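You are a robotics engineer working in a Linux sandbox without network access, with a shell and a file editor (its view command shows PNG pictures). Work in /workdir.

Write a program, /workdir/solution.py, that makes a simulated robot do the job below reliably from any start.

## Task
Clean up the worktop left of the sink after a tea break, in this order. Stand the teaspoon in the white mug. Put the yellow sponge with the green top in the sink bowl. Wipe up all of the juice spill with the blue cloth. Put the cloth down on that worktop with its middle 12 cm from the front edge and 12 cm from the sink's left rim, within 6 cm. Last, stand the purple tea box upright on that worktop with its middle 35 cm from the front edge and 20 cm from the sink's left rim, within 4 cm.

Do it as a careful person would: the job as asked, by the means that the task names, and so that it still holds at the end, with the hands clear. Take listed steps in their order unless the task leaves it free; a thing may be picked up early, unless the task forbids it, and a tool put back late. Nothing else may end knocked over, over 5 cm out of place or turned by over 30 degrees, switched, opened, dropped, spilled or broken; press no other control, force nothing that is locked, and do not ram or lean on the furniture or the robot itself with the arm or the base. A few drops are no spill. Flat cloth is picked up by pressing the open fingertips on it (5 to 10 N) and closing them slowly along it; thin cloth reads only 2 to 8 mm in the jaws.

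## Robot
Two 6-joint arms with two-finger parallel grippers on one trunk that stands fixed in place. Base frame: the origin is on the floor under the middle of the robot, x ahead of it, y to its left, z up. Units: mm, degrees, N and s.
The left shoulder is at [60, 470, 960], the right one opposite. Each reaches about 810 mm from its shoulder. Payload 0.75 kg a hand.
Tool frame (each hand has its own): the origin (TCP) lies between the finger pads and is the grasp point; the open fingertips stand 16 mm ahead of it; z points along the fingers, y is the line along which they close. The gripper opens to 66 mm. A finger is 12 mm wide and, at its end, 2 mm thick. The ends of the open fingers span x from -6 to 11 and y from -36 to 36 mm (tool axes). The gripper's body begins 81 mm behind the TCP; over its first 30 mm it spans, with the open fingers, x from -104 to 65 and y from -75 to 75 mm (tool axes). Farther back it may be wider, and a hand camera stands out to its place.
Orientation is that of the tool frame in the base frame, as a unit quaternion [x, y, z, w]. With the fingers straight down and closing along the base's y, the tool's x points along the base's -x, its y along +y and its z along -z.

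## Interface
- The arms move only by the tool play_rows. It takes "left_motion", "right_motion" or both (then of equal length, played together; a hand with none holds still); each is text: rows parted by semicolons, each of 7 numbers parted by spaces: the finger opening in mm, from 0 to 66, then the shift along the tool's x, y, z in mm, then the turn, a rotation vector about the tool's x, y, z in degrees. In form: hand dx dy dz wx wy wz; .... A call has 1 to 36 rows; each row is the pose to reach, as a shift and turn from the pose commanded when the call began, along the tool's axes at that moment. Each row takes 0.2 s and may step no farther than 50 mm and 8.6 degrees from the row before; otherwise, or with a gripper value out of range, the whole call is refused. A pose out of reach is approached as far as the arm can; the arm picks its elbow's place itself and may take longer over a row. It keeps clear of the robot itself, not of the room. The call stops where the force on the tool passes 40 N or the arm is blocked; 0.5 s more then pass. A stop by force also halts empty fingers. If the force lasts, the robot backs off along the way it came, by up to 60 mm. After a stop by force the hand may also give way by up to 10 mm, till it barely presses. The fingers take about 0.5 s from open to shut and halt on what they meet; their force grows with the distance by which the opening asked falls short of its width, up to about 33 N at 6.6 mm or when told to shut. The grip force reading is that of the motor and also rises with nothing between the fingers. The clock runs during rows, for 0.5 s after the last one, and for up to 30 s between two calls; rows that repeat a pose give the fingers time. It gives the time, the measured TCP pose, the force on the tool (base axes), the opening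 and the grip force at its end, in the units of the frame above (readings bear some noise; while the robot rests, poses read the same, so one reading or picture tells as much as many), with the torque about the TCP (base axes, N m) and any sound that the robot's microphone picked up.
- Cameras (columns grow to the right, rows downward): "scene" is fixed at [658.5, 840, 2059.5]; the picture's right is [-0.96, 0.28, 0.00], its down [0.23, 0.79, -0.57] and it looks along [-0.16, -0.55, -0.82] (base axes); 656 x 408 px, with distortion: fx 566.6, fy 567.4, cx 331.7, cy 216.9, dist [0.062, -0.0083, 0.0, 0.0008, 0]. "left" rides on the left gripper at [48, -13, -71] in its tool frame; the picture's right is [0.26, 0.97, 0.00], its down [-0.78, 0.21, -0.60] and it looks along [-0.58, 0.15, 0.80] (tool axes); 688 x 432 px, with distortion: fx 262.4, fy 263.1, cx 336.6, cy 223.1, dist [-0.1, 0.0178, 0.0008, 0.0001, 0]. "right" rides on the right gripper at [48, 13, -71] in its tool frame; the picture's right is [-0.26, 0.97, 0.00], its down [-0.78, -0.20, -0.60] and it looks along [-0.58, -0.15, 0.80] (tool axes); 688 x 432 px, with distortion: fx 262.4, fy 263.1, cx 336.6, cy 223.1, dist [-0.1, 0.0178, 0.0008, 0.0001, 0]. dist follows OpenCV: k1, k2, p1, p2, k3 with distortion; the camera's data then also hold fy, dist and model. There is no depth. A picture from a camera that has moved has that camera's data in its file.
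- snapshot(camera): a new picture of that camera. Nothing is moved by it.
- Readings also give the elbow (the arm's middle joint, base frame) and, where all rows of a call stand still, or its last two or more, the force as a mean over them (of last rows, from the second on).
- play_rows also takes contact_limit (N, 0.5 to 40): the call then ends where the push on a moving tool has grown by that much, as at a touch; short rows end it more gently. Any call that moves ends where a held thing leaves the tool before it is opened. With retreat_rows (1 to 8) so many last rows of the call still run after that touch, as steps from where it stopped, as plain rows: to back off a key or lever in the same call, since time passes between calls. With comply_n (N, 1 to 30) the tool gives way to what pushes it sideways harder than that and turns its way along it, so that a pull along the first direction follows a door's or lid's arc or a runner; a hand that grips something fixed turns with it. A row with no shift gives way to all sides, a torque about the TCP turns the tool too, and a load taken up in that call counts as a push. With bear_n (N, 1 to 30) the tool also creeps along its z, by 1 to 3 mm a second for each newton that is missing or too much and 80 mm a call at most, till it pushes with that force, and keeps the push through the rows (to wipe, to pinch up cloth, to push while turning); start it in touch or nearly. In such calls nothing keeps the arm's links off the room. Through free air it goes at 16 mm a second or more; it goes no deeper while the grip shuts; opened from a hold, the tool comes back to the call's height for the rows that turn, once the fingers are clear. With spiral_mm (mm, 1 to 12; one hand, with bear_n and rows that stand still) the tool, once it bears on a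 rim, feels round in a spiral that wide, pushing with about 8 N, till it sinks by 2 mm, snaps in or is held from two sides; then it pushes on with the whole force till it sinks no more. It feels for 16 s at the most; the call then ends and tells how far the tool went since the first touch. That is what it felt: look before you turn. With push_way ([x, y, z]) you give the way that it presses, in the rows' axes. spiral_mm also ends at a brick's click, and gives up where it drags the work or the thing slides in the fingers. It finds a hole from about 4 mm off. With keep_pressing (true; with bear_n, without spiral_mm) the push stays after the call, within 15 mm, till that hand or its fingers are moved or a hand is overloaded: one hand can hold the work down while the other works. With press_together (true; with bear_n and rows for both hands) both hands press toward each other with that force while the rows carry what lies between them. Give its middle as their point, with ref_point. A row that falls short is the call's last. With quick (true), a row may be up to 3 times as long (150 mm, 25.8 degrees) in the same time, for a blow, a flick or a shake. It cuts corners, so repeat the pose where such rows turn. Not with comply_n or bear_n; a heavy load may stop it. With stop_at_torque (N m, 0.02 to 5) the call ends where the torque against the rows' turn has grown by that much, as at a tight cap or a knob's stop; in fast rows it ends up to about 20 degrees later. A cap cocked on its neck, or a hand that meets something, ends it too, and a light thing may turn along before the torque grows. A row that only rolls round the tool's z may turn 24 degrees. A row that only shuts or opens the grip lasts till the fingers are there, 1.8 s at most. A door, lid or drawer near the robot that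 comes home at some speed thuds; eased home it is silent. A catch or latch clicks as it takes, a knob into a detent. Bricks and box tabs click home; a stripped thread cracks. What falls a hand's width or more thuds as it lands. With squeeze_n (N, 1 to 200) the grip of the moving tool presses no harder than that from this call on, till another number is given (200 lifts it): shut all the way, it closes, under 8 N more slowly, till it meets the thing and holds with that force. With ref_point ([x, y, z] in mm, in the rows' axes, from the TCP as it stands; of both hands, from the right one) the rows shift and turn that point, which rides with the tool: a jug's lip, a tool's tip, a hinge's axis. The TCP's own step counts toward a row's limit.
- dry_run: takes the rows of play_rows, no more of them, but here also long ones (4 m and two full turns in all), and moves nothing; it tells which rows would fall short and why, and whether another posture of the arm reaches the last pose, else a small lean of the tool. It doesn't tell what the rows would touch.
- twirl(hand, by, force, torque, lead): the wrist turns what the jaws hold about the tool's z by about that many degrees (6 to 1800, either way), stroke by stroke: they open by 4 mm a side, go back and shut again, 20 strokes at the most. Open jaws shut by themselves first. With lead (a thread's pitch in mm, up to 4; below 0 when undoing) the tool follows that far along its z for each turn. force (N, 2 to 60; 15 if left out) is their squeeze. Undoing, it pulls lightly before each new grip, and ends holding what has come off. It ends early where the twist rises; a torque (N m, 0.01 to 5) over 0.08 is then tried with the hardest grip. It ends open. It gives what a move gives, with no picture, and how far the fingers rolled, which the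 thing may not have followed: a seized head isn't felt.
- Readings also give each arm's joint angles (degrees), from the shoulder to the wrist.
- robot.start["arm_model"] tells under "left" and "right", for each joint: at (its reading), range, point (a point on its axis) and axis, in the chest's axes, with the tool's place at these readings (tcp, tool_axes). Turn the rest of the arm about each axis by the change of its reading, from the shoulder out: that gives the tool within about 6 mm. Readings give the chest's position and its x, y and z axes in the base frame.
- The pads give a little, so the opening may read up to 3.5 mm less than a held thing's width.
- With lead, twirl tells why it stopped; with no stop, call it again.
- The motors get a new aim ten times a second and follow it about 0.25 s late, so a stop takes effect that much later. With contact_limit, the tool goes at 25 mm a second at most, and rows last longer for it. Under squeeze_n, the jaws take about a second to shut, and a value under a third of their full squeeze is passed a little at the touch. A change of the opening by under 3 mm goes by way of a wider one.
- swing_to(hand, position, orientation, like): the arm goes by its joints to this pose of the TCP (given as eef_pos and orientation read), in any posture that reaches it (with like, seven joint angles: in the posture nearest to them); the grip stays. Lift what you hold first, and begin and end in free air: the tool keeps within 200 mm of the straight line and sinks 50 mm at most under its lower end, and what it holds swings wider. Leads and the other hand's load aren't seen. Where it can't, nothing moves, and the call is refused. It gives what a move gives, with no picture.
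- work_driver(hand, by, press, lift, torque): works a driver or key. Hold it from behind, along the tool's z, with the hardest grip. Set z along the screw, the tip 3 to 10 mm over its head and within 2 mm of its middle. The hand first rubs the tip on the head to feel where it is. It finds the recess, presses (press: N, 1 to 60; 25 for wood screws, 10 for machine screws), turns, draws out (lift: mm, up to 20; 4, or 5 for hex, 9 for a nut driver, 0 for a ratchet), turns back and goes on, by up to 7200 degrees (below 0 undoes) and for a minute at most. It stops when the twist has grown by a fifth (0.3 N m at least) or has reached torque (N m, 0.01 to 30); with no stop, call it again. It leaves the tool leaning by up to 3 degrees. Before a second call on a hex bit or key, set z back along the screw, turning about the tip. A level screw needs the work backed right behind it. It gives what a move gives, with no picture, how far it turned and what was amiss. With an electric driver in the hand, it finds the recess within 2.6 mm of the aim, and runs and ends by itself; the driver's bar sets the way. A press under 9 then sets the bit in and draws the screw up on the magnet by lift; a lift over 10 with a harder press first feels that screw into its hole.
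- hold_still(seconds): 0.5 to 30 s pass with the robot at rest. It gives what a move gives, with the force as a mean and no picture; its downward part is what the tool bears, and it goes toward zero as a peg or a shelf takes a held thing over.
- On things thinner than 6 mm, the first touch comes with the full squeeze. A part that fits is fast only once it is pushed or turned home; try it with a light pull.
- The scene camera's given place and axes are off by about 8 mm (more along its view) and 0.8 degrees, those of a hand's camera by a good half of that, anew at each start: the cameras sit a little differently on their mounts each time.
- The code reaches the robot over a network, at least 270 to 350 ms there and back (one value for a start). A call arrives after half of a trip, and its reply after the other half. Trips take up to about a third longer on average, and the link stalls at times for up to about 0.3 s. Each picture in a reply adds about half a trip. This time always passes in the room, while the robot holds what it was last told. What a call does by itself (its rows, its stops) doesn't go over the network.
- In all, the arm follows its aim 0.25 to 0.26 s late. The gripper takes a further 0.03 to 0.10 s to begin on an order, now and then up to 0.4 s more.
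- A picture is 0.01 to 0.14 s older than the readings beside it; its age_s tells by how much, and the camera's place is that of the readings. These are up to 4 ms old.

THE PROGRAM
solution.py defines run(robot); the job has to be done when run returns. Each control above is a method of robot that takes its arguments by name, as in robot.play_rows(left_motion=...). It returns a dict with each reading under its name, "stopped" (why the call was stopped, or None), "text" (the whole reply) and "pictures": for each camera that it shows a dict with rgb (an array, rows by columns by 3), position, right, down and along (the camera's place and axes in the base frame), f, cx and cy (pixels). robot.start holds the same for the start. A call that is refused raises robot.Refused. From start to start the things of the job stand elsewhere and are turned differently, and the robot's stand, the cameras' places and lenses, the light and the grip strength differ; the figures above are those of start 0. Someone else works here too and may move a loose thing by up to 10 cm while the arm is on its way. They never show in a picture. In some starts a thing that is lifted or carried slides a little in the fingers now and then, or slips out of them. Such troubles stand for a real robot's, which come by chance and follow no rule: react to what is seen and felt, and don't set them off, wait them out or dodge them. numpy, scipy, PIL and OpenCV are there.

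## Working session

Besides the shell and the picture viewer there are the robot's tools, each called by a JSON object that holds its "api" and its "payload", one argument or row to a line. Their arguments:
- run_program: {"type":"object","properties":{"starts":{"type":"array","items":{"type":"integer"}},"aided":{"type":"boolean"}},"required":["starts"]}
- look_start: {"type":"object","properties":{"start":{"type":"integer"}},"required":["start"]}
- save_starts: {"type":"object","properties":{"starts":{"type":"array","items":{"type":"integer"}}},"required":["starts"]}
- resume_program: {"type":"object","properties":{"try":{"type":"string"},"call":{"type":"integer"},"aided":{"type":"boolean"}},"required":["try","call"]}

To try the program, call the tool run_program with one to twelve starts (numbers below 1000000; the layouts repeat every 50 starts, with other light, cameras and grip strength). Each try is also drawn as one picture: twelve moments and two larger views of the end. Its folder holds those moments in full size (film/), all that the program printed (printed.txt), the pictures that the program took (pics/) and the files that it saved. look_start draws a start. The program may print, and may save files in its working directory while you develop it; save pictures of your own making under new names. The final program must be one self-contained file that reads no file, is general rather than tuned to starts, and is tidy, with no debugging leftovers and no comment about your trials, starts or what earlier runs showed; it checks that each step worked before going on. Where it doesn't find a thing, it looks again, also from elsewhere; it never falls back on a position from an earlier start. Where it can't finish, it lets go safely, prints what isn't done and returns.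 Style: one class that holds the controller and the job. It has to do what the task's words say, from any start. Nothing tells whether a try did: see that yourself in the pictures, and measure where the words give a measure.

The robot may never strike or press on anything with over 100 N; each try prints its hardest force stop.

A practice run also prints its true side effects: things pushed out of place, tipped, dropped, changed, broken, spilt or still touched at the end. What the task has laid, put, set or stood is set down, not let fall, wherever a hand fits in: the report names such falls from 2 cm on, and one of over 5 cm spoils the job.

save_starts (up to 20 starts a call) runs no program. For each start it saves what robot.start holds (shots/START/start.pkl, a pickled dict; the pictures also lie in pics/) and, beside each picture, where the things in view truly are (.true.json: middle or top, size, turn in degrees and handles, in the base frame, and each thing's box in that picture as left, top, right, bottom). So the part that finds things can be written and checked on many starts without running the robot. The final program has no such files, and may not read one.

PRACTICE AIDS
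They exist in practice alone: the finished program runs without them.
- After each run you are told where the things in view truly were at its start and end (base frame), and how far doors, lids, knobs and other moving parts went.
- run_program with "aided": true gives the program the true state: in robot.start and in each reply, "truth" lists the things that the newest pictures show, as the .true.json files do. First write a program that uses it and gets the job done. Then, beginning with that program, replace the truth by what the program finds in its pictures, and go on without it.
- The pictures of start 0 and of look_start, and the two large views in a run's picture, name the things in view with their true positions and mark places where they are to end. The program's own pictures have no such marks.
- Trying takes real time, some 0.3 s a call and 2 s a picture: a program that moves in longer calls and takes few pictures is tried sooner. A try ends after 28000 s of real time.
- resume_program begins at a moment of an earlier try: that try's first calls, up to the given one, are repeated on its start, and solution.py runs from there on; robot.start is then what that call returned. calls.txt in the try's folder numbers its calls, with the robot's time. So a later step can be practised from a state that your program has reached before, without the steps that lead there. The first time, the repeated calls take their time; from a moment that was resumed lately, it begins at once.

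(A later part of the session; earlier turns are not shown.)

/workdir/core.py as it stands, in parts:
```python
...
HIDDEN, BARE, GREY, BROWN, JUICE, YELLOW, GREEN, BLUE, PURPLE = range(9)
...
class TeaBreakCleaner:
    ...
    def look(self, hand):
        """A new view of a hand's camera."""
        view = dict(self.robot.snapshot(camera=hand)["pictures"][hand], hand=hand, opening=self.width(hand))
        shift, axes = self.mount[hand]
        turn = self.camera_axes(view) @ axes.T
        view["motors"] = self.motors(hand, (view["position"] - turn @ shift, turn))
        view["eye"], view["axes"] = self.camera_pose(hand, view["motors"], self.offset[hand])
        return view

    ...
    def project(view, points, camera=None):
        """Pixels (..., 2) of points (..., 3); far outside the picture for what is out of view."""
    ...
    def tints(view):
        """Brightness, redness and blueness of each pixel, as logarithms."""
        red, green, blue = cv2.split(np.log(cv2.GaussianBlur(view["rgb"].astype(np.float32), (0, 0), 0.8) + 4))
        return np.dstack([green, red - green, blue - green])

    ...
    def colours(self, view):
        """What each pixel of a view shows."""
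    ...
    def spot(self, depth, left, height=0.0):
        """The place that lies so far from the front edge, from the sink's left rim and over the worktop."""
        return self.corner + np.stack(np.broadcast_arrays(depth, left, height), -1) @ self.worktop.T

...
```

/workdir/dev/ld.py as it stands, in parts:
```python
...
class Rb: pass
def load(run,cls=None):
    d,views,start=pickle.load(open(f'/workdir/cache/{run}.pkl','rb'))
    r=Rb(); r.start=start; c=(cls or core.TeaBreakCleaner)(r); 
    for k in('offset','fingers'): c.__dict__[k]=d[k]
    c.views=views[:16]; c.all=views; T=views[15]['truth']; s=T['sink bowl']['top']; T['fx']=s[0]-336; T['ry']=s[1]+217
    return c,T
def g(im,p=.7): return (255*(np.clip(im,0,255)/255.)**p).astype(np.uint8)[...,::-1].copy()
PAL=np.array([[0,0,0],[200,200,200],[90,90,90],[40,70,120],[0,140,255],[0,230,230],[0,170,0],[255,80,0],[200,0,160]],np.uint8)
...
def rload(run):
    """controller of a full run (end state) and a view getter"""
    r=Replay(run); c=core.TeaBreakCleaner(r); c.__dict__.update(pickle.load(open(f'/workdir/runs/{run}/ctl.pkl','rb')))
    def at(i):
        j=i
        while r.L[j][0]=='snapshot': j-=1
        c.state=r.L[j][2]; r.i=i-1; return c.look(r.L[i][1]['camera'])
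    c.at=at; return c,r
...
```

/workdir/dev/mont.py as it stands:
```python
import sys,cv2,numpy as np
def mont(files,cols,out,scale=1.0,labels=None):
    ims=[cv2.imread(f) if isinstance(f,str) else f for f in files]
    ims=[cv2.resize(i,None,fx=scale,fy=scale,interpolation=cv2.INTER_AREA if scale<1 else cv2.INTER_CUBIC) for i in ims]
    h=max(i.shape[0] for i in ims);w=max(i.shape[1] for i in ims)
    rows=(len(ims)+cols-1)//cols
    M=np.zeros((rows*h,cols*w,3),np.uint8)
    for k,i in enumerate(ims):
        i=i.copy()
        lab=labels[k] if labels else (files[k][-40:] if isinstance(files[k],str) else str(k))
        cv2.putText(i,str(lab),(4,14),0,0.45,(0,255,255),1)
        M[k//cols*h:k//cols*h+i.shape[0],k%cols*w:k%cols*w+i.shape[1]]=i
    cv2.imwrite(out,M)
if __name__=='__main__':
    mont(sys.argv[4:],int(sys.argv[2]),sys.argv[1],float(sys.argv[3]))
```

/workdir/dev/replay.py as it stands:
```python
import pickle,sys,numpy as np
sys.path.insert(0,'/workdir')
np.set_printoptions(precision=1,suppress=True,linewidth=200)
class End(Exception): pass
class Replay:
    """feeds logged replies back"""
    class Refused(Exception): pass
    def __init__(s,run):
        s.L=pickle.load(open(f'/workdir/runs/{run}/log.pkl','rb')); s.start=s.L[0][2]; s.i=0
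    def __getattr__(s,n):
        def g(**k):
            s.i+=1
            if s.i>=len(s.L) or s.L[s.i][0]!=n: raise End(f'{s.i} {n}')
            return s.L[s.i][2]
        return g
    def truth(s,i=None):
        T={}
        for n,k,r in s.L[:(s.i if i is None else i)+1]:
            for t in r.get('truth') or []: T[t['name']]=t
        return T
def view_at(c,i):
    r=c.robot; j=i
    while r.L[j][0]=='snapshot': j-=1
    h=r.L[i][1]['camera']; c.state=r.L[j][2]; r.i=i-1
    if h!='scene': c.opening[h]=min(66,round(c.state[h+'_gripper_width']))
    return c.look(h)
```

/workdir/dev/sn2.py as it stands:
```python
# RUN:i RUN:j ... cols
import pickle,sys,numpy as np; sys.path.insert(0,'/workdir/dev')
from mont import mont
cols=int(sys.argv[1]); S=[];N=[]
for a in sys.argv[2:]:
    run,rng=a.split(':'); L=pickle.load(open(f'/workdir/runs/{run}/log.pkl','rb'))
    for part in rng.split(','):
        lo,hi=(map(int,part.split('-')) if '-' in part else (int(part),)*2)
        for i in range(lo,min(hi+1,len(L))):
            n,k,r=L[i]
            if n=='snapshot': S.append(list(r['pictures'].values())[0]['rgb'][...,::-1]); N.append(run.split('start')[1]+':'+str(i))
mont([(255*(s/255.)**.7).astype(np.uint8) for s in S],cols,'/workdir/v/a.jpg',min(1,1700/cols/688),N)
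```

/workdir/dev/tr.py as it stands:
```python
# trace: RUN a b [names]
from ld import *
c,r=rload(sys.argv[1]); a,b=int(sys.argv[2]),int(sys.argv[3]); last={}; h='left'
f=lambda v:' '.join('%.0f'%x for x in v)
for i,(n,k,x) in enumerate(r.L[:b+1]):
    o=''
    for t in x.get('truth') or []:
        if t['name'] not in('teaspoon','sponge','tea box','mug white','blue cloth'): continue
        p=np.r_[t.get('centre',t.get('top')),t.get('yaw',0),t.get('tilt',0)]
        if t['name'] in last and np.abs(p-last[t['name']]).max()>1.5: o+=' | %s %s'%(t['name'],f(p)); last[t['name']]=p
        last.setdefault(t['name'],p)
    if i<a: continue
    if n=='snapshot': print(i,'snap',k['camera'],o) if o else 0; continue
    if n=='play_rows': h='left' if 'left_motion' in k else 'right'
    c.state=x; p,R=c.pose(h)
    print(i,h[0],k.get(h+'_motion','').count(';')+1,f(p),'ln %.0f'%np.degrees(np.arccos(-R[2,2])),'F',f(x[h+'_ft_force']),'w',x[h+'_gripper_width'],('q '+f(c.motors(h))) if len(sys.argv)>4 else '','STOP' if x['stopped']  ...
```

View /workdir/v/a.jpg

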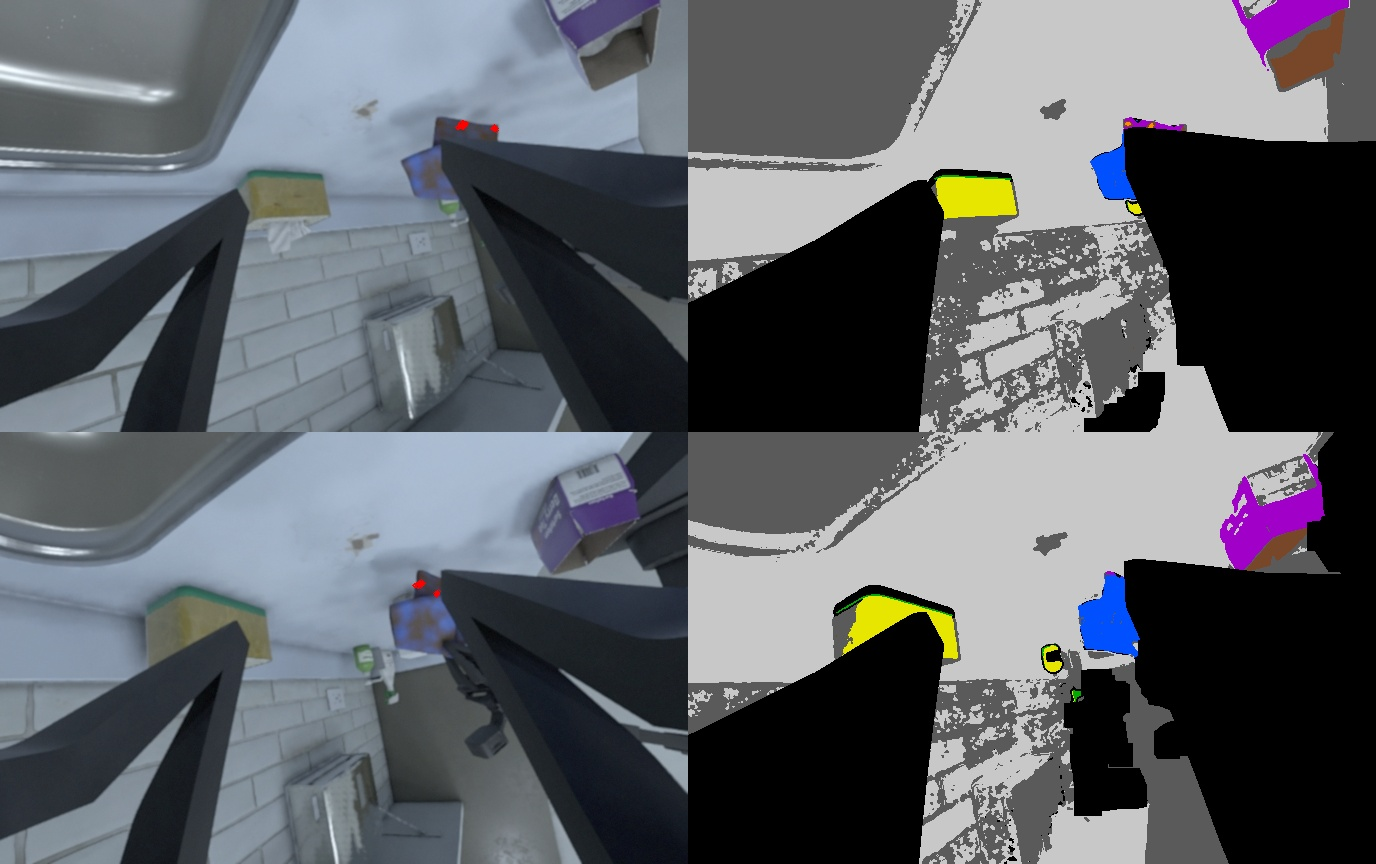

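```bash
cd /workdir && cat > dev/spill.py <<'E'
# rectified crops of the spill area over time: RUN ...
from ld import *
from core import *
rows=[]
for run in sys.argv[1:]:
    c,r=rload(run); mid=c.spot(311,138); G=np.dstack([*np.mgrid[mid[0]+100:mid[0]-100:-1.,mid[1]+110:mid[1]-110:-1.],np.zeros((200,220))+850])[:200,:220]
    I=[i for i,x in enumerate(r.L) if x[0]=='snapshot']; S=[]
    w=[int(l.split()[0]) for l in open(f'/workdir/runs/{run}/notes.txt') if ' wipe ' in l]
    for i in [I[7]]+[i for i in I if w and i>w[0]]:
        v=c.at(i); px=c.project(v,G).astype(np.float32); seen=cv2.remap(np.float32(c.colours(v)!=HIDDEN),px,None,1)
        if seen[60:140,60:160].mean()<.5 or len(S)>7: continue
        j=i
        while 'time_s' not in r.L[j][2]: j-=1
        im=g(cv2.remap(v['rgb'],px,None,2),1); cv2.putText(im,'%s %d %s t%.0f'%(run.split('start')[1],i,v['hand'][0],r.L[j][2]['time_s']),(2,12),0,.45,(0,0,255)); S.append(im)
    rows.append(np.hstack(S+[S[0]*0]*(8-len(S))))
cv2.imwrite('/workdir/v/a.jpg',np.vstack(rows))
E
cd dev && python3 spill.py 018_start1 018_start5 018_start7 018_start19
```

```text
(no output)
```

View /workdir/v/a.jpg

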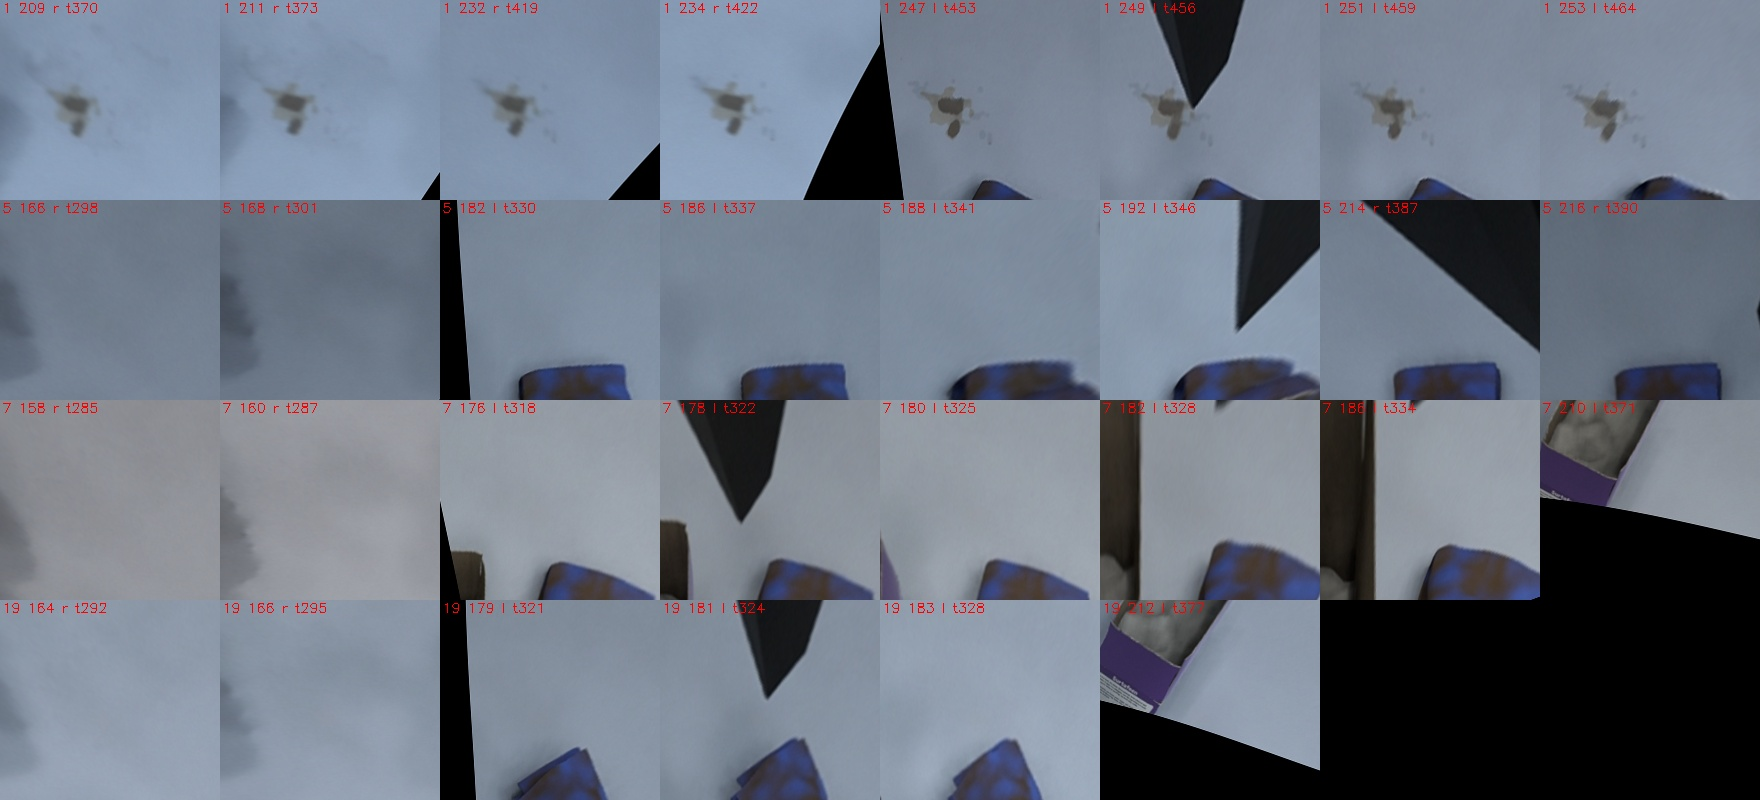

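```bash
cd /workdir && python3 dev/tr.py 018_start1 186 207; python3 dev/tr.py 018_start7 136 156;  python3 dev/tr.py 018_start19 145 162 | cut -c1-60; ls runs/018_start1/film | head -30
```

```text
186 l 2 346 -180 869 ln 47 F 2 -3 10 w 12.3   
187 l 1 346 -180 869 ln 47 F 1 -2 9 w 9.2   
188 l 5 344 -177 903 ln 42 F 1 0 -8 w 9.1    | blue cloth 358 -183 870 0 0
189 l 15 552 26 922 ln 47 F 4 -4 -8 w 9.0    | blue cloth 562 8 885 0 0
190 l 5 554 30 899 ln 48 F 2 -3 6 w 9.0    | blue cloth 561 10 873 0 0
191 l 2 554 31 896 ln 48 F 1 -2 6 w 9.0   
192 l 2 555 31 893 ln 48 F 0 -0 5 w 9.0    | blue cloth 562 11 871 0 0
193 l 2 555 31 891 ln 48 F 2 -2 7 w 9.0   
194 l 2 555 31 890 ln 48 F 2 -1 8 w 9.0    | blue cloth 562 11 869 0 0
195 l 2 556 31 887 ln 48 F 0 2 6 w 9.0   
196 l 2 556 31 885 ln 48 F 0 0 8 w 9.0   
197 l 2 556 31 884 ln 48 F 2 -1 8 w 9.0   
198 l 2 557 31 882 ln 48 F 2 -3 8 w 9.0    | blue cloth 562 11 867 0 0
199 l 2 558 31 881 ln 49 F -0 2 10 w 9.0   
200 l 2 558 31 880 ln 49 F -0 1 11 w 9.0   
201 l 16 640 144 880 ln 49 F -19 4 6 w 9.0    | blue cloth 643 123 867 0 0
202 l 3 626 163 880 ln 49 F 18 -10 0 w 9.0    | blue cloth 631 142 867 0 0
203 l 15 545 48 880 ln 49 F -9 15 8 w 8.7    | blue cloth 551 27 867 0 0
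204 l 4 573 16 880 ln 49 F -17 15 5 w 8.8    | blue cloth 577 -4 867 0 0
205 l 16 658 131 880 ln 49 F -21 6 6 w 8.8    | blue cloth 662 110 867 0 0
206 l 5 659 139 913 ln 45 F 2 -0 -9 w 8.8    | blue cloth 666 118 881 0 0
207 l 10 521 237 1005 ln 48 F 15 -8 -3 w 8.8    | blue cloth 531 230 960 0 0
136 l 1 397 -150 875 ln 46 F -7 10 8 w 10.3   
137 l 5 395 -147 910 ln 43 F 1 -1 -10 w 10.1    | blue cloth 392 -151 881 0 0
138 l 15 609 24 928 ln 48 F -21 17 -1 w 10.0    | blue cloth 609 22 896 0 0
139 l 6 609 26 896 ln 47 F 1 -2 7 w 10.0    | blue cloth 609 23 870 0 0
140 l 2 609 27 893 ln 47 F 3 -3 6 w 10.0   
141 l 2 609 27 889 ln 47 F 4 -3 6 w 10.0    | blue cloth 609 23 866 0 0
142 l 2 609 27 887 ln 47 F 2 -0 6 w 10.0   
143 l 2 609 27 885 ln 47 F 2 -3 6 w 10.0    | blue cloth 609 22 864 0 0
144 l 2 609 27 883 ln 47 F 2 -2 6 w 10.0   
145 l 2 609 26 881 ln 47 F -0 -0 8 w 10.0   
146 l 2 610 26 879 ln 47 F -1 0 6 w 10.0    | blue cloth 610 22 862 0 0
147 l 2 610 26 877 ln 47 F -4 2 8 w 10.0   
148 l 2 610 26 877 ln 48 F 2 -2 9 w 10.0   
149 l 2 611 25 876 ln 48 F -0 1 10 w 10.0   
150 l 15 691 148 875 ln 48 F -23 5 7 w 10.1    | blue cloth 685 137 862 0 0
151 l 3 675 165 875 ln 48 F 23 -10 0 w 10.0    | blue cloth 672 157 862 0 0
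152 l 14 596 42 876 ln 48 F -14 15 6 w 10.0    | blue cloth 600 41 860 0 0
153 l 4 621 18 875 ln 48 F -22 17 5 w 10.0    | blue cloth 622 14 861 0 0
154 l 16 700 141 875 ln 48 F -21 6 6 w 10.0    | blue cloth 696 132 862 0 0
155 l 5 703 149 906 ln 45 F 1 -1 -8 w 10.0    | blue cloth 699 142 879 0 0
156 l 10 558 240 998 ln 47 F 17 -7 -2 w 10.0    | blue cloth 556 236 966 0 0
145 l 6 546 -14 897 ln 47 F 3 -3 6 w 8.7    | blue cloth 558
146 l 2 546 -15 894 ln 47 F 3 -2 6 w 8.7    | blue cloth 557
147 l 2 545 -14 891 ln 47 F 3 -4 5 w 8.7    | blue cloth 557
148 l 2 544 -14 888 ln 47 F 4 -3 6 w 8.7   
149 l 2 544 -14 884 ln 47 F -3 5 5 w 8.7    | blue cloth 556
150 l 2 544 -15 883 ln 47 F 3 -3 5 w 8.7   
151 l 2 543 -14 880 ln 47 F -2 3 6 w 8.7    | blue cloth 556
152 l 2 543 -14 878 ln 48 F -2 3 6 w 8.7   
153 l 2 544 -15 877 ln 48 F -1 2 7 w 8.7   
154 l 2 544 -16 876 ln 48 F -0 1 8 w 8.7    | blue cloth 557
155 l 2 544 -16 876 ln 48 F 0 -0 10 w 8.7   
156 l 16 635 97 873 ln 48 F -21 7 6 w 8.7    | blue cloth 64
157 l 3 621 116 874 ln 49 F 18 -10 -2 w 8.7    | blue cloth 
158 l 14 531 2 873 ln 48 F -11 16 5 w 8.7    | blue cloth 54
159 l 4 561 -29 872 ln 48 F -18 19 5 w 8.7    | blue cloth 5
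160 l 15 653 86 872 ln 48 F -23 10 4 w 8.7    | blue cloth 6
161 l 5 656 91 908 ln 46 F -1 0 -9 w 8.7    | blue cloth 664
162 l 10 522 195 1003 ln 48 F 17 -9 -2 w 8.7    | blue cloth
00_0s.png
01_28s.png
02_52s.png
03_82s.png
04_111s.png
05_146s.png
06_188s.png
07_237s.png
08_297s.png
09_350s.png
10_435s.png
11_511s.png
```

```bash
cd /workdir && cat > /tmp/b.py <<'E'
import sys; sys.path.insert(0,'/workdir/dev')
from ld import *
from core import *
rows=[]
for run,I in (('018_start1',(209,211,232,234)),('018_start5',(166,168)),('018_start7',(158,160)),('018_start19',(164,166))):
    c,r=rload(run); mid=c.spot(311,138); G=np.dstack([*np.mgrid[mid[0]+130:mid[0]-130:-1.,mid[1]+130:mid[1]-130:-1.]])[:260,:260]; G=np.dstack([G,G[...,0]*0+850])
    for i in I:
        v=c.at(i); px=c.project(v,G).astype(np.float32); t=c.tints(v)-c.cast['right']; w=cv2.remap(np.float32(t[...,1]-t[...,2]),px,None,1)
        rows.append(np.vstack([cv2.applyColorMap(np.uint8(np.clip(128+w*1280,0,255)),cv2.COLORMAP_JET),cv2.remap(PAL[c.colours(v)],px,None,0)]))
cv2.imwrite('/workdir/v/a.jpg',cv2.resize(np.hstack(rows),None,fx=.65,fy=.65,interpolation=3))
E
python3 /tmp/b.py
```

```text
(no output)
```

View /workdir/v/a.jpg

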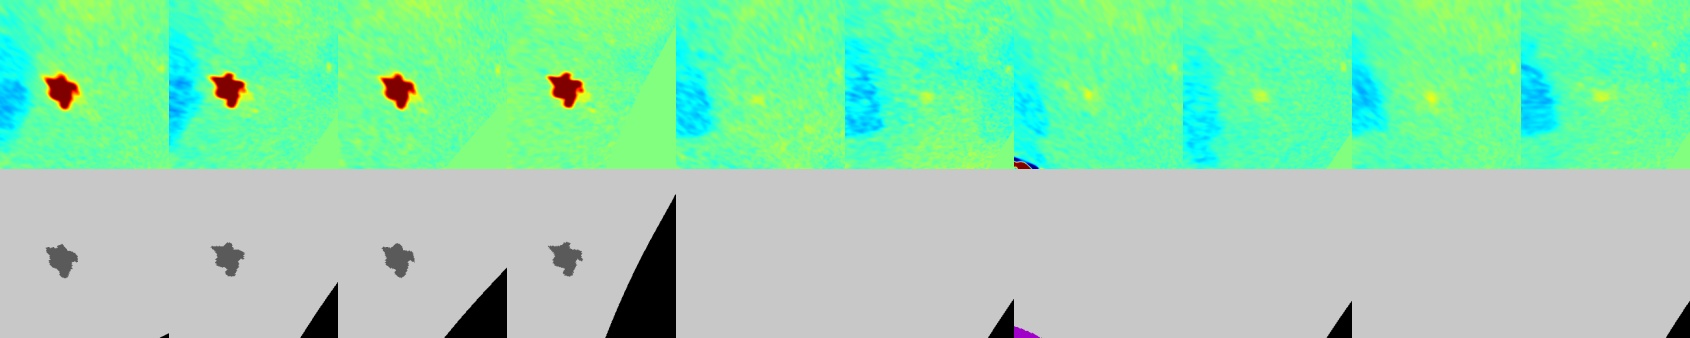

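```bash
cd /workdir && python3 dev/sn2.py 4 018_start1:82-93 018_start7:66-78 018_start19:72-81 018_start5:70-79
```

```text
(no output)
```

View /workdir/v/a.jpg

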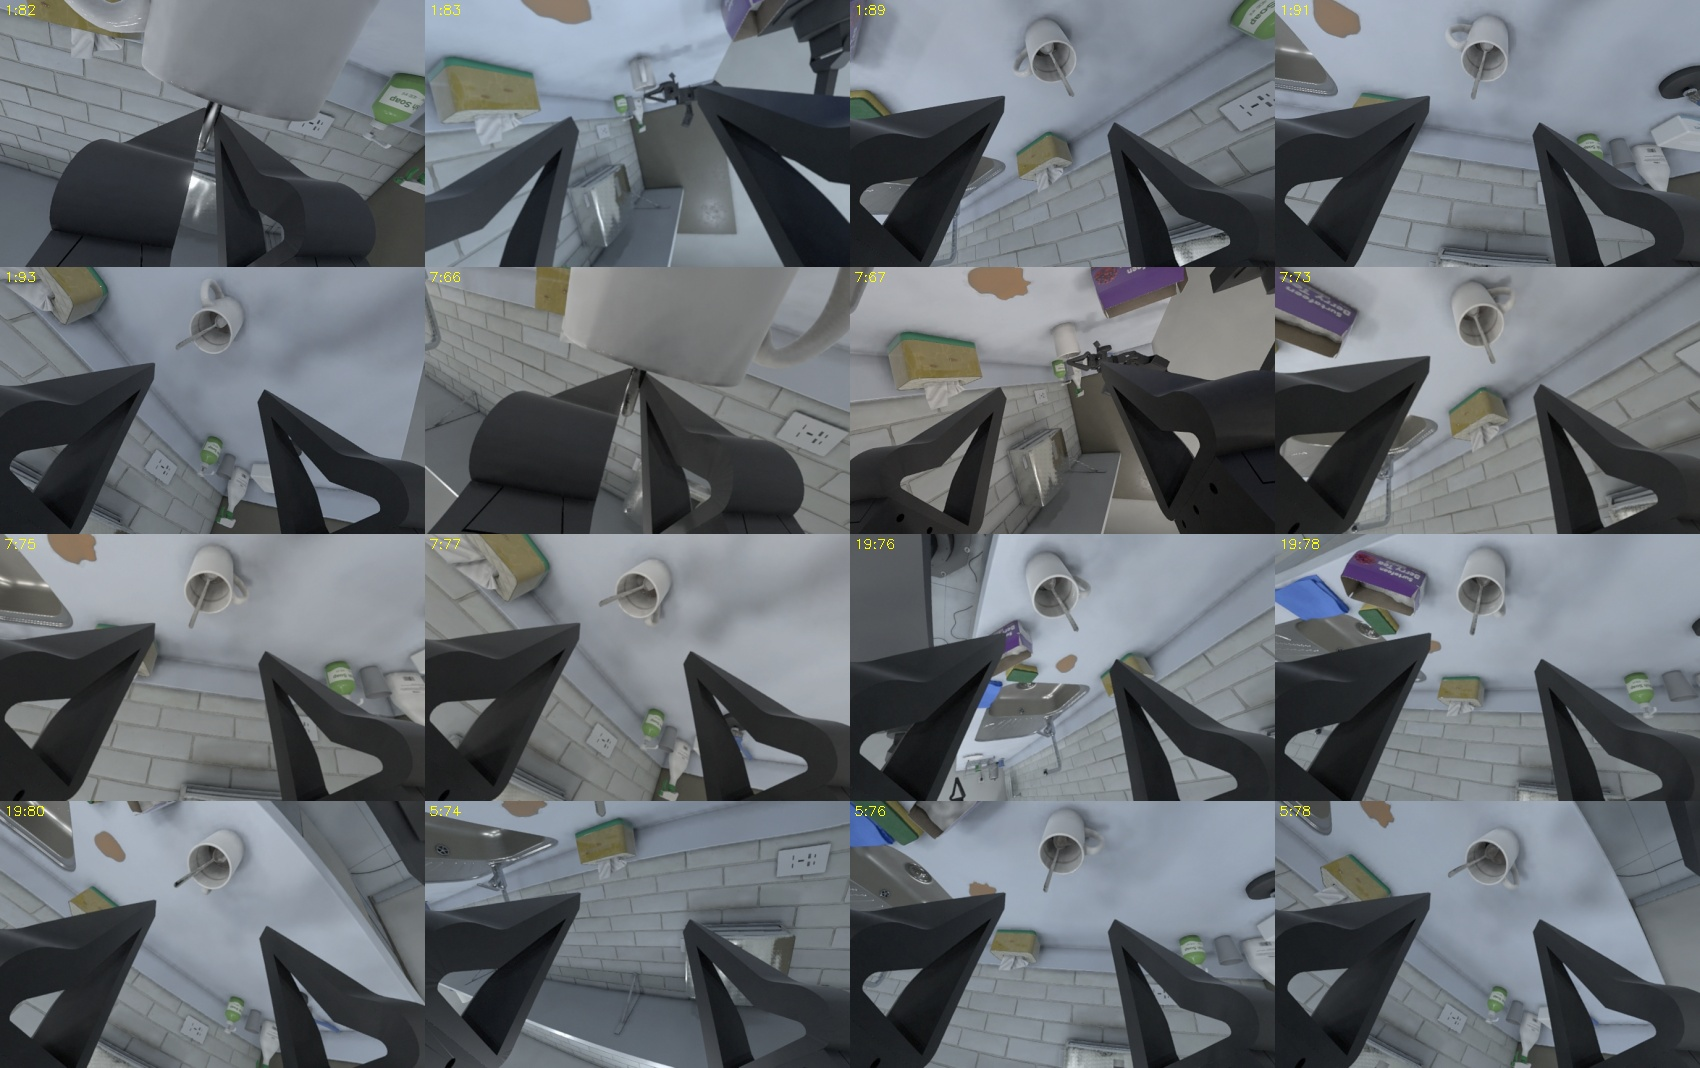

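```bash
cd /workdir && python3 dev/tr.py 018_start5 51 54 q; python3 dev/tr.py 018_start5 66 78 q; grep "^7[0-9] " runs/018_start5/notes.txt | cut -c1-600; python3 - <<'E'
import pickle
L=pickle.load(open('/workdir/runs/018_start5/log.pkl','rb'))
print(L[73][1]); print([l for l in L[73][2]['text'].split('\n') if not l.startswith(('left_','right_','chest'))])
for run in ('018_start1','018_start5','018_start7','018_start19'):
  L=pickle.load(open(f'/workdir/runs/{run}/log.pkl','rb'))
  print(run,[(i,[l[:150] for l in x[2]['text'].split('\n') if 'joints allow' in l][0][-110:]) for i,x in enumerate(L) if 'joints allow' in x[2].get('text','')][:3])
E
```

```text
51 l 5 541 202 882 ln 1 F -1 1 -9 w 7.3 q 29 45 52 -0 86 7   | teaspoon 498 224 884 159 3
53 l 24 442 317 1096 ln 82 F 14 -5 -0 w 7.3 q 8 -20 135 -63 -29 54   | teaspoon 440 321 1064 141 82
54 l 5 446 318 1078 ln 80 F 1 -1 7 w 7.1 q 8 -18 136 -61 -30 51   | teaspoon 443 321 1050 145 81
66 l 2 446 317 968 ln 80 F 1 -1 6 w 7.1 q 8 -1 146 -37 -48 20   | teaspoon 442 320 941 146 81
69 l 2 444 316 969 ln 80 F 0 -2 3 w 30.0 q 8 -1 146 -37 -49 20   | teaspoon 449 316 924 149 74
70 l 5 410 343 988 ln 80 F 14 -1 -7 w 30.0 q 2 -11 152 -46 -47 27  
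71 l 4 409 344 1047 ln 80 F 2 2 -10 w 66.0 q 2 -23 147 -60 -37 46  
72 r 19 270 -422 1131 ln 0 F 11 4 6 w 65.8 q 12 -26 101 1 104 13  
73 l 17 391 352 1071 ln 73 F 2 7 -6 w 66.0 q 18 -35 144 -63 -1 38  
75 l 12 337 361 1143 ln 26 F -9 1 -11 w 66.0 q 20 -26 101 0 81 -1  
77 l 9 342 350 1137 ln 25 F -8 6 -11 w 66.0 q 23 -24 100 -1 81 52  
73 t 131.10 ["left hand out of reach, approached as far as the arm can: row 7 (row 7: the arm can't take that pose from this posture; short by 10.0 mm and 7.0 degrees)"]
{'left_motion': '66.00 4.88 -1.02 -1.08 -0.02 0.48 -0.20; 66.00 -0.21 -1.51 -6.62 -3.58 1.60 5.16; 66.00 -5.66 -0.31 -5.64 -3.68 1.00 5.45; 66.00 -11.13 -0.97 -11.81 -7.35 2.95 10.47; 66.00 -16.92 -1.77 -18.51 -10.74 5.98 15.11; 66.00 -22.96 -2.76 -25.68 -13.26 10.24 19.36; 66.00 -29.12 -3.89 -33.02 -14.43 15.55 23.11; 66.00 -35.19 -5.04 -40.15 -14.15 21.46 26.29; 66.00 -26.66 -4.69 -34.68 -13.65 22.99 26.28; 66.00 -32.79 -5.97 -41.35 -12.06 29.04 28.93; 66.00 -38.70 -7.19 -47.70 -9.40 34.96 31.06; 66.00 -44.39 -7.15 -54.14 -6.01 40.64 32.63; 66.00 -50.12 -8.29 -60.08 -1.60 45.80 33.90; 66.00 -55.87 -9.38 -65.94 3.57 50.35 34.82; 66.00 -61.70 -10.42 -71.78 9.44 54.12 35.43; 66.00 -67.60 -11.40 -77.60 15.90 56.92 35.85; 66.00 -67.60 -11.40 -77.60 15.90 56.92 35.85'}
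['time_s: 131.1', "left hand out of reach, approached as far as the arm can: row 7 (row 7: the arm can't take that pose from this posture; short by 10.0 mm and 7.0 degrees)", "left joints allow a turn about the tool's z of: [320.0, -220.0]"]
018_start1 [(1, "left joints allow a turn about the tool's z of: [170.0, -170.0]"), (2, "right joints allow a turn about the tool's z of: [140.0, -200.0]"), (4, "right joints allow a turn about the tool's z of: [70.0, -280.0]")]
018_start5 [(1, "left joints allow a turn about the tool's z of: [170.0, -170.0]"), (2, "right joints allow a turn about the tool's z of: [140.0, -200.0]"), (4, "right joints allow a turn about the tool's z of: [70.0, -280.0]")]
018_start7 [(1, "left joints allow a turn about the tool's z of: [170.0, -170.0]"), (2, "right joints allow a turn about the tool's z of: [140.0, -200.0]"), (4, "right joints allow a turn about the tool's z of: [70.0, -280.0]")]
018_start19 [(1, "left joints allow a turn about the tool's z of: [170.0, -170.0]"), (2, "right joints allow a turn about the tool's z of: [140.0, -200.0]"), (4, "right joints allow a turn about the tool's z of: [70.0, -280.0]")]
```

```bash
cd /workdir && python3 dev/tr.py 018_start1 129 162 | cut -c1-85; python3 dev/tr.py 018_start7 85 114 | cut -c1-85| grep "sponge"; python3 dev/tr.py 018_start19 88 118 | cut -c1-85| grep "sponge"; python3 dev/tr.py 018_start5 86 118 | cut -c1-85| grep "sponge"
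```

```text
129 r 2 360 46 900 ln 15 F 1 3 6 w 66.1   
130 r 6 365 45 879 ln 16 F 2 2 8 w 66.1    | sponge 367 46 871 0 0
131 r 6 366 45 877 ln 16 F 3 4 8 w 54.2    | sponge 368 46 873 0 0
132 r 5 362 44 902 ln 14 F -2 -3 -9 w 50.8    | sponge 364 46 890 0 0
133 r 28 555 -213 774 ln 16 F 4 3 5 w 40.4    | sponge 560 -214 757 0 0 | blue cloth 
134 r 3 554 -214 759 ln 16 F -0 1 6 w 40.4    | sponge 559 -214 741 0 0
135 r 2 554 -214 757 ln 15 F -2 -0 6 w 40.4   
136 r 2 554 -214 754 ln 16 F -5 -3 7 w 40.4    | sponge 559 -214 739 0 0
137 r 2 554 -214 752 ln 16 F -7 -4 8 w 40.4   
138 r 2 554 -214 750 ln 16 F -8 -4 9 w 40.4    | sponge 560 -214 737 0 0
139 r 2 554 -214 747 ln 16 F -11 -5 10 w 40.4   
140 r 2 554 -214 744 ln 16 F -13 -7 10 w 40.4    | sponge 560 -215 735 0 0
141 r 2 555 -214 742 ln 16 F -14 -7 12 w 40.4   
142 r 3 558 -211 743 ln 16 F -16 -9 11 w 40.4    | sponge 563 -212 734 0 0
143 r 2 557 -212 737 ln 16 F -7 -4 5 w 66.1    | sponge 559 -211 742 0 0
144 r 7 554 -214 779 ln 15 F -0 -1 -9 w 66.1    | sponge 556 -213 784 0 0
145 r 3 546 -205 780 ln 15 F 20 10 -8 w 66.1    | sponge 549 -203 785 0 0
147 r 3 553 -213 769 ln 16 F -16 -8 5 w 66.1    | sponge 556 -211 774 0 0
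148 r 1 554 -212 769 ln 16 F 1 -0 1 w 39.4  STOP 
149 r 2 554 -214 763 ln 16 F -15 -8 5 w 34.9    | sponge 555 -213 770 0 0
150 r 1 554 -215 763 ln 16 F -16 -8 3 w 66.1    | sponge 566 -212 725 0 0
151 r 1 554 -216 763 ln 15 F -8 -4 3 w 35.9   
152 r 1 554 -214 763 ln 15 F -7 -3 3 w 65.9   
153 r 4 554 -215 749 ln 16 F 3 1 7 w 66.0   
154 r 5 556 -214 748 ln 16 F -14 -9 8 w 66.0    | sponge 563 -214 727 0 0
155 r 8 552 -214 744 ln 15 F -2 -3 6 w 66.0    | sponge 567 -206 727 0 0
156 r 5 554 -214 745 ln 16 F 18 10 -4 w 66.0    | sponge 564 -209 730 0 0
157 r 5 550 -215 773 ln 15 F -3 -1 -9 w 65.9    | sponge 561 -210 725 0 0
158 r 4 547 -206 780 ln 16 F 19 10 -7 w 65.9   
160 r 4 562 -223 783 ln 16 F -18 -8 3 w 65.9   
162 r 7 471 -255 921 ln 20 F 16 8 -4 w 65.9   
86 r 7 386 88 878 ln 40 F 1 -1 7 w 66.0    | sponge 383 100 871 0 0
88 r 5 386 87 901 ln 39 F 10 11 -4 w 44.3    | sponge 385 99 882 0 0
89 r 30 607 -219 768 ln 41 F -0 -0 4 w 36.9    | sponge 614 -206 749 0 0
90 r 4 610 -222 758 ln 41 F -14 -3 7 w 36.9    | sponge 617 -210 740 0 0
92 r 2 610 -222 754 ln 41 F -18 -4 8 w 36.9    | sponge 617 -210 738 0 0
94 r 2 610 -222 749 ln 41 F -20 -5 9 w 37.3    | sponge 617 -210 736 0 0
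96 r 2 611 -223 744 ln 41 F -22 -5 7 w 66.0    | sponge 628 -214 741 0 0
97 r 6 608 -224 788 ln 41 F 24 5 -9 w 66.0    | sponge 626 -214 741 0 0
98 r 3 596 -222 787 ln 40 F 25 5 -9 w 66.0    | sponge 612 -212 742 0 0
100 r 5 621 -224 792 ln 41 F -26 -3 4 w 66.0    | sponge 636 -218 746 0 0
102 r 3 609 -224 770 ln 40 F 25 4 -9 w 66.0    | sponge 627 -215 742 0 0
103 r 1 608 -224 770 ln 40 F 11 2 -8 w 35.9    | sponge 613 -213 743 0 0
104 r 1 608 -224 770 ln 41 F 24 4 -9 w 65.8    | sponge 620 -215 741 0 0
105 r 1 608 -224 771 ln 41 F 11 1 -8 w 36.0    | sponge 612 -214 742 0 0
106 r 1 608 -224 771 ln 41 F 10 2 -8 w 66.1    | sponge 616 -215 741 0 0
112 r 2 596 -223 787 ln 41 F 24 5 -9 w 66.1    | sponge 614 -214 742 0 0
114 r 5 620 -225 791 ln 41 F -25 -4 5 w 66.1    | sponge 616 -215 741 0 0
89 r 8 441 -21 877 ln 20 F 3 5 8 w 66.0    | sponge 447 -25 871 0 0
91 r 5 440 -21 898 ln 19 F -1 0 -9 w 49.5    | sponge 445 -22 885 0 0
92 r 24 554 -262 771 ln 21 F 0 -1 5 w 49.5    | sponge 561 -260 759 0 0
93 r 4 553 -261 756 ln 20 F -17 -5 4 w 49.5    | sponge 560 -259 744 0 0
94 r 2 553 -261 754 ln 20 F -16 -6 6 w 49.5    | sponge 560 -259 741 0 0
95 r 2 554 -261 752 ln 21 F -8 -2 6 w 49.5    | sponge 561 -259 739 0 0
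98 r 2 554 -260 745 ln 21 F -9 -3 7 w 49.6    | sponge 560 -258 737 0 0
99 r 2 554 -259 742 ln 21 F -11 -4 8 w 49.6    | sponge 560 -258 735 0 0
101 r 2 554 -259 737 ln 21 F -19 -4 7 w 66.0    | sponge 559 -257 733 0 0
102 r 6 552 -261 782 ln 20 F 17 4 -8 w 66.0    | sponge 557 -259 776 0 0
103 r 2 540 -257 782 ln 20 F 20 5 -7 w 66.0    | sponge 546 -255 776 0 0
105 r 3 553 -260 770 ln 21 F -18 -4 5 w 66.0    | sponge 558 -258 764 0 0
106 r 1 555 -261 770 ln 21 F 1 -0 1 w 40.0  STOP  | sponge 561 -258 763 0 0
107 r 2 553 -261 766 ln 21 F -11 -3 5 w 35.4    | sponge 558 -259 759 0 0
108 r 1 553 -262 766 ln 21 F -10 -2 4 w 66.0    | sponge 553 -256 726 0 0
112 r 5 551 -261 747 ln 20 F -17 -5 6 w 66.0    | sponge 557 -250 728 0 0
113 r 9 554 -260 751 ln 21 F -0 1 -4 w 66.0    | sponge 558 -257 728 0 0
114 r 5 551 -263 748 ln 20 F -6 -3 6 w 66.0    | sponge 556 -254 732 0 0
115 r 5 548 -262 777 ln 20 F 16 3 -9 w 66.0    | sponge 557 -255 726 0 0
89 r 5 354 -34 898 ln 1 F 0 0 -8 w 51.3    | sponge 352 -32 893 0 0
90 r 27 556 -261 768 ln 0 F 2 1 4 w 51.3    | sponge 558 -258 765 0 0
91 r 4 552 -263 749 ln 1 F -13 -5 6 w 51.3    | sponge 554 -259 745 0 0
92 r 2 552 -263 746 ln 1 F -9 -4 5 w 51.3    | sponge 554 -259 742 0 0
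93 r 2 552 -262 743 ln 1 F -9 -4 5 w 51.3    | sponge 554 -259 739 0 0
94 r 2 552 -263 739 ln 1 F -10 -5 5 w 51.3    | sponge 553 -259 735 0 0
95 r 2 551 -262 737 ln 1 F -13 -6 5 w 51.3    | sponge 553 -259 733 0 0
96 r 2 553 -262 735 ln 0 F -3 -2 6 w 51.3    | sponge 554 -258 731 0 0
97 r 2 551 -263 731 ln 1 F -12 -6 5 w 51.3    | sponge 553 -259 727 0 0
98 r 3 556 -260 730 ln 0 F -1 -1 4 w 51.3    | sponge 557 -257 726 0 0
99 r 2 557 -260 730 ln 1 F 1 0 5 w 51.3    | sponge 559 -256 726 0 0
101 r 6 553 -261 770 ln 1 F -0 0 -8 w 66.1    | sponge 557 -262 735 0 0
102 r 3 549 -251 771 ln 0 F 23 9 -8 w 66.1    | sponge 553 -253 736 0 0
104 r 3 555 -259 762 ln 0 F 3 1 4 w 66.1    | sponge 557 -258 731 0 0
105 r 1 554 -259 761 ln 1 F 4 2 4 w 36.1    | sponge 553 -243 730 0 0
106 r 1 554 -259 761 ln 1 F 1 1 0 w 66.1    | sponge 554 -245 726 0 0
110 r 5 552 -261 738 ln 0 F -11 -3 11 w 66.1    | sponge 559 -244 727 0 0
111 r 9 555 -259 739 ln 0 F -7 0 11 w 66.1    | sponge 551 -250 729 0 0
112 r 5 551 -261 736 ln 0 F -6 -0 10 w 66.1    | sponge 553 -247 729 0 0
113 r 5 550 -266 758 ln 1 F 20 8 -8 w 66.1    | sponge 553 -252 726 0 0
```

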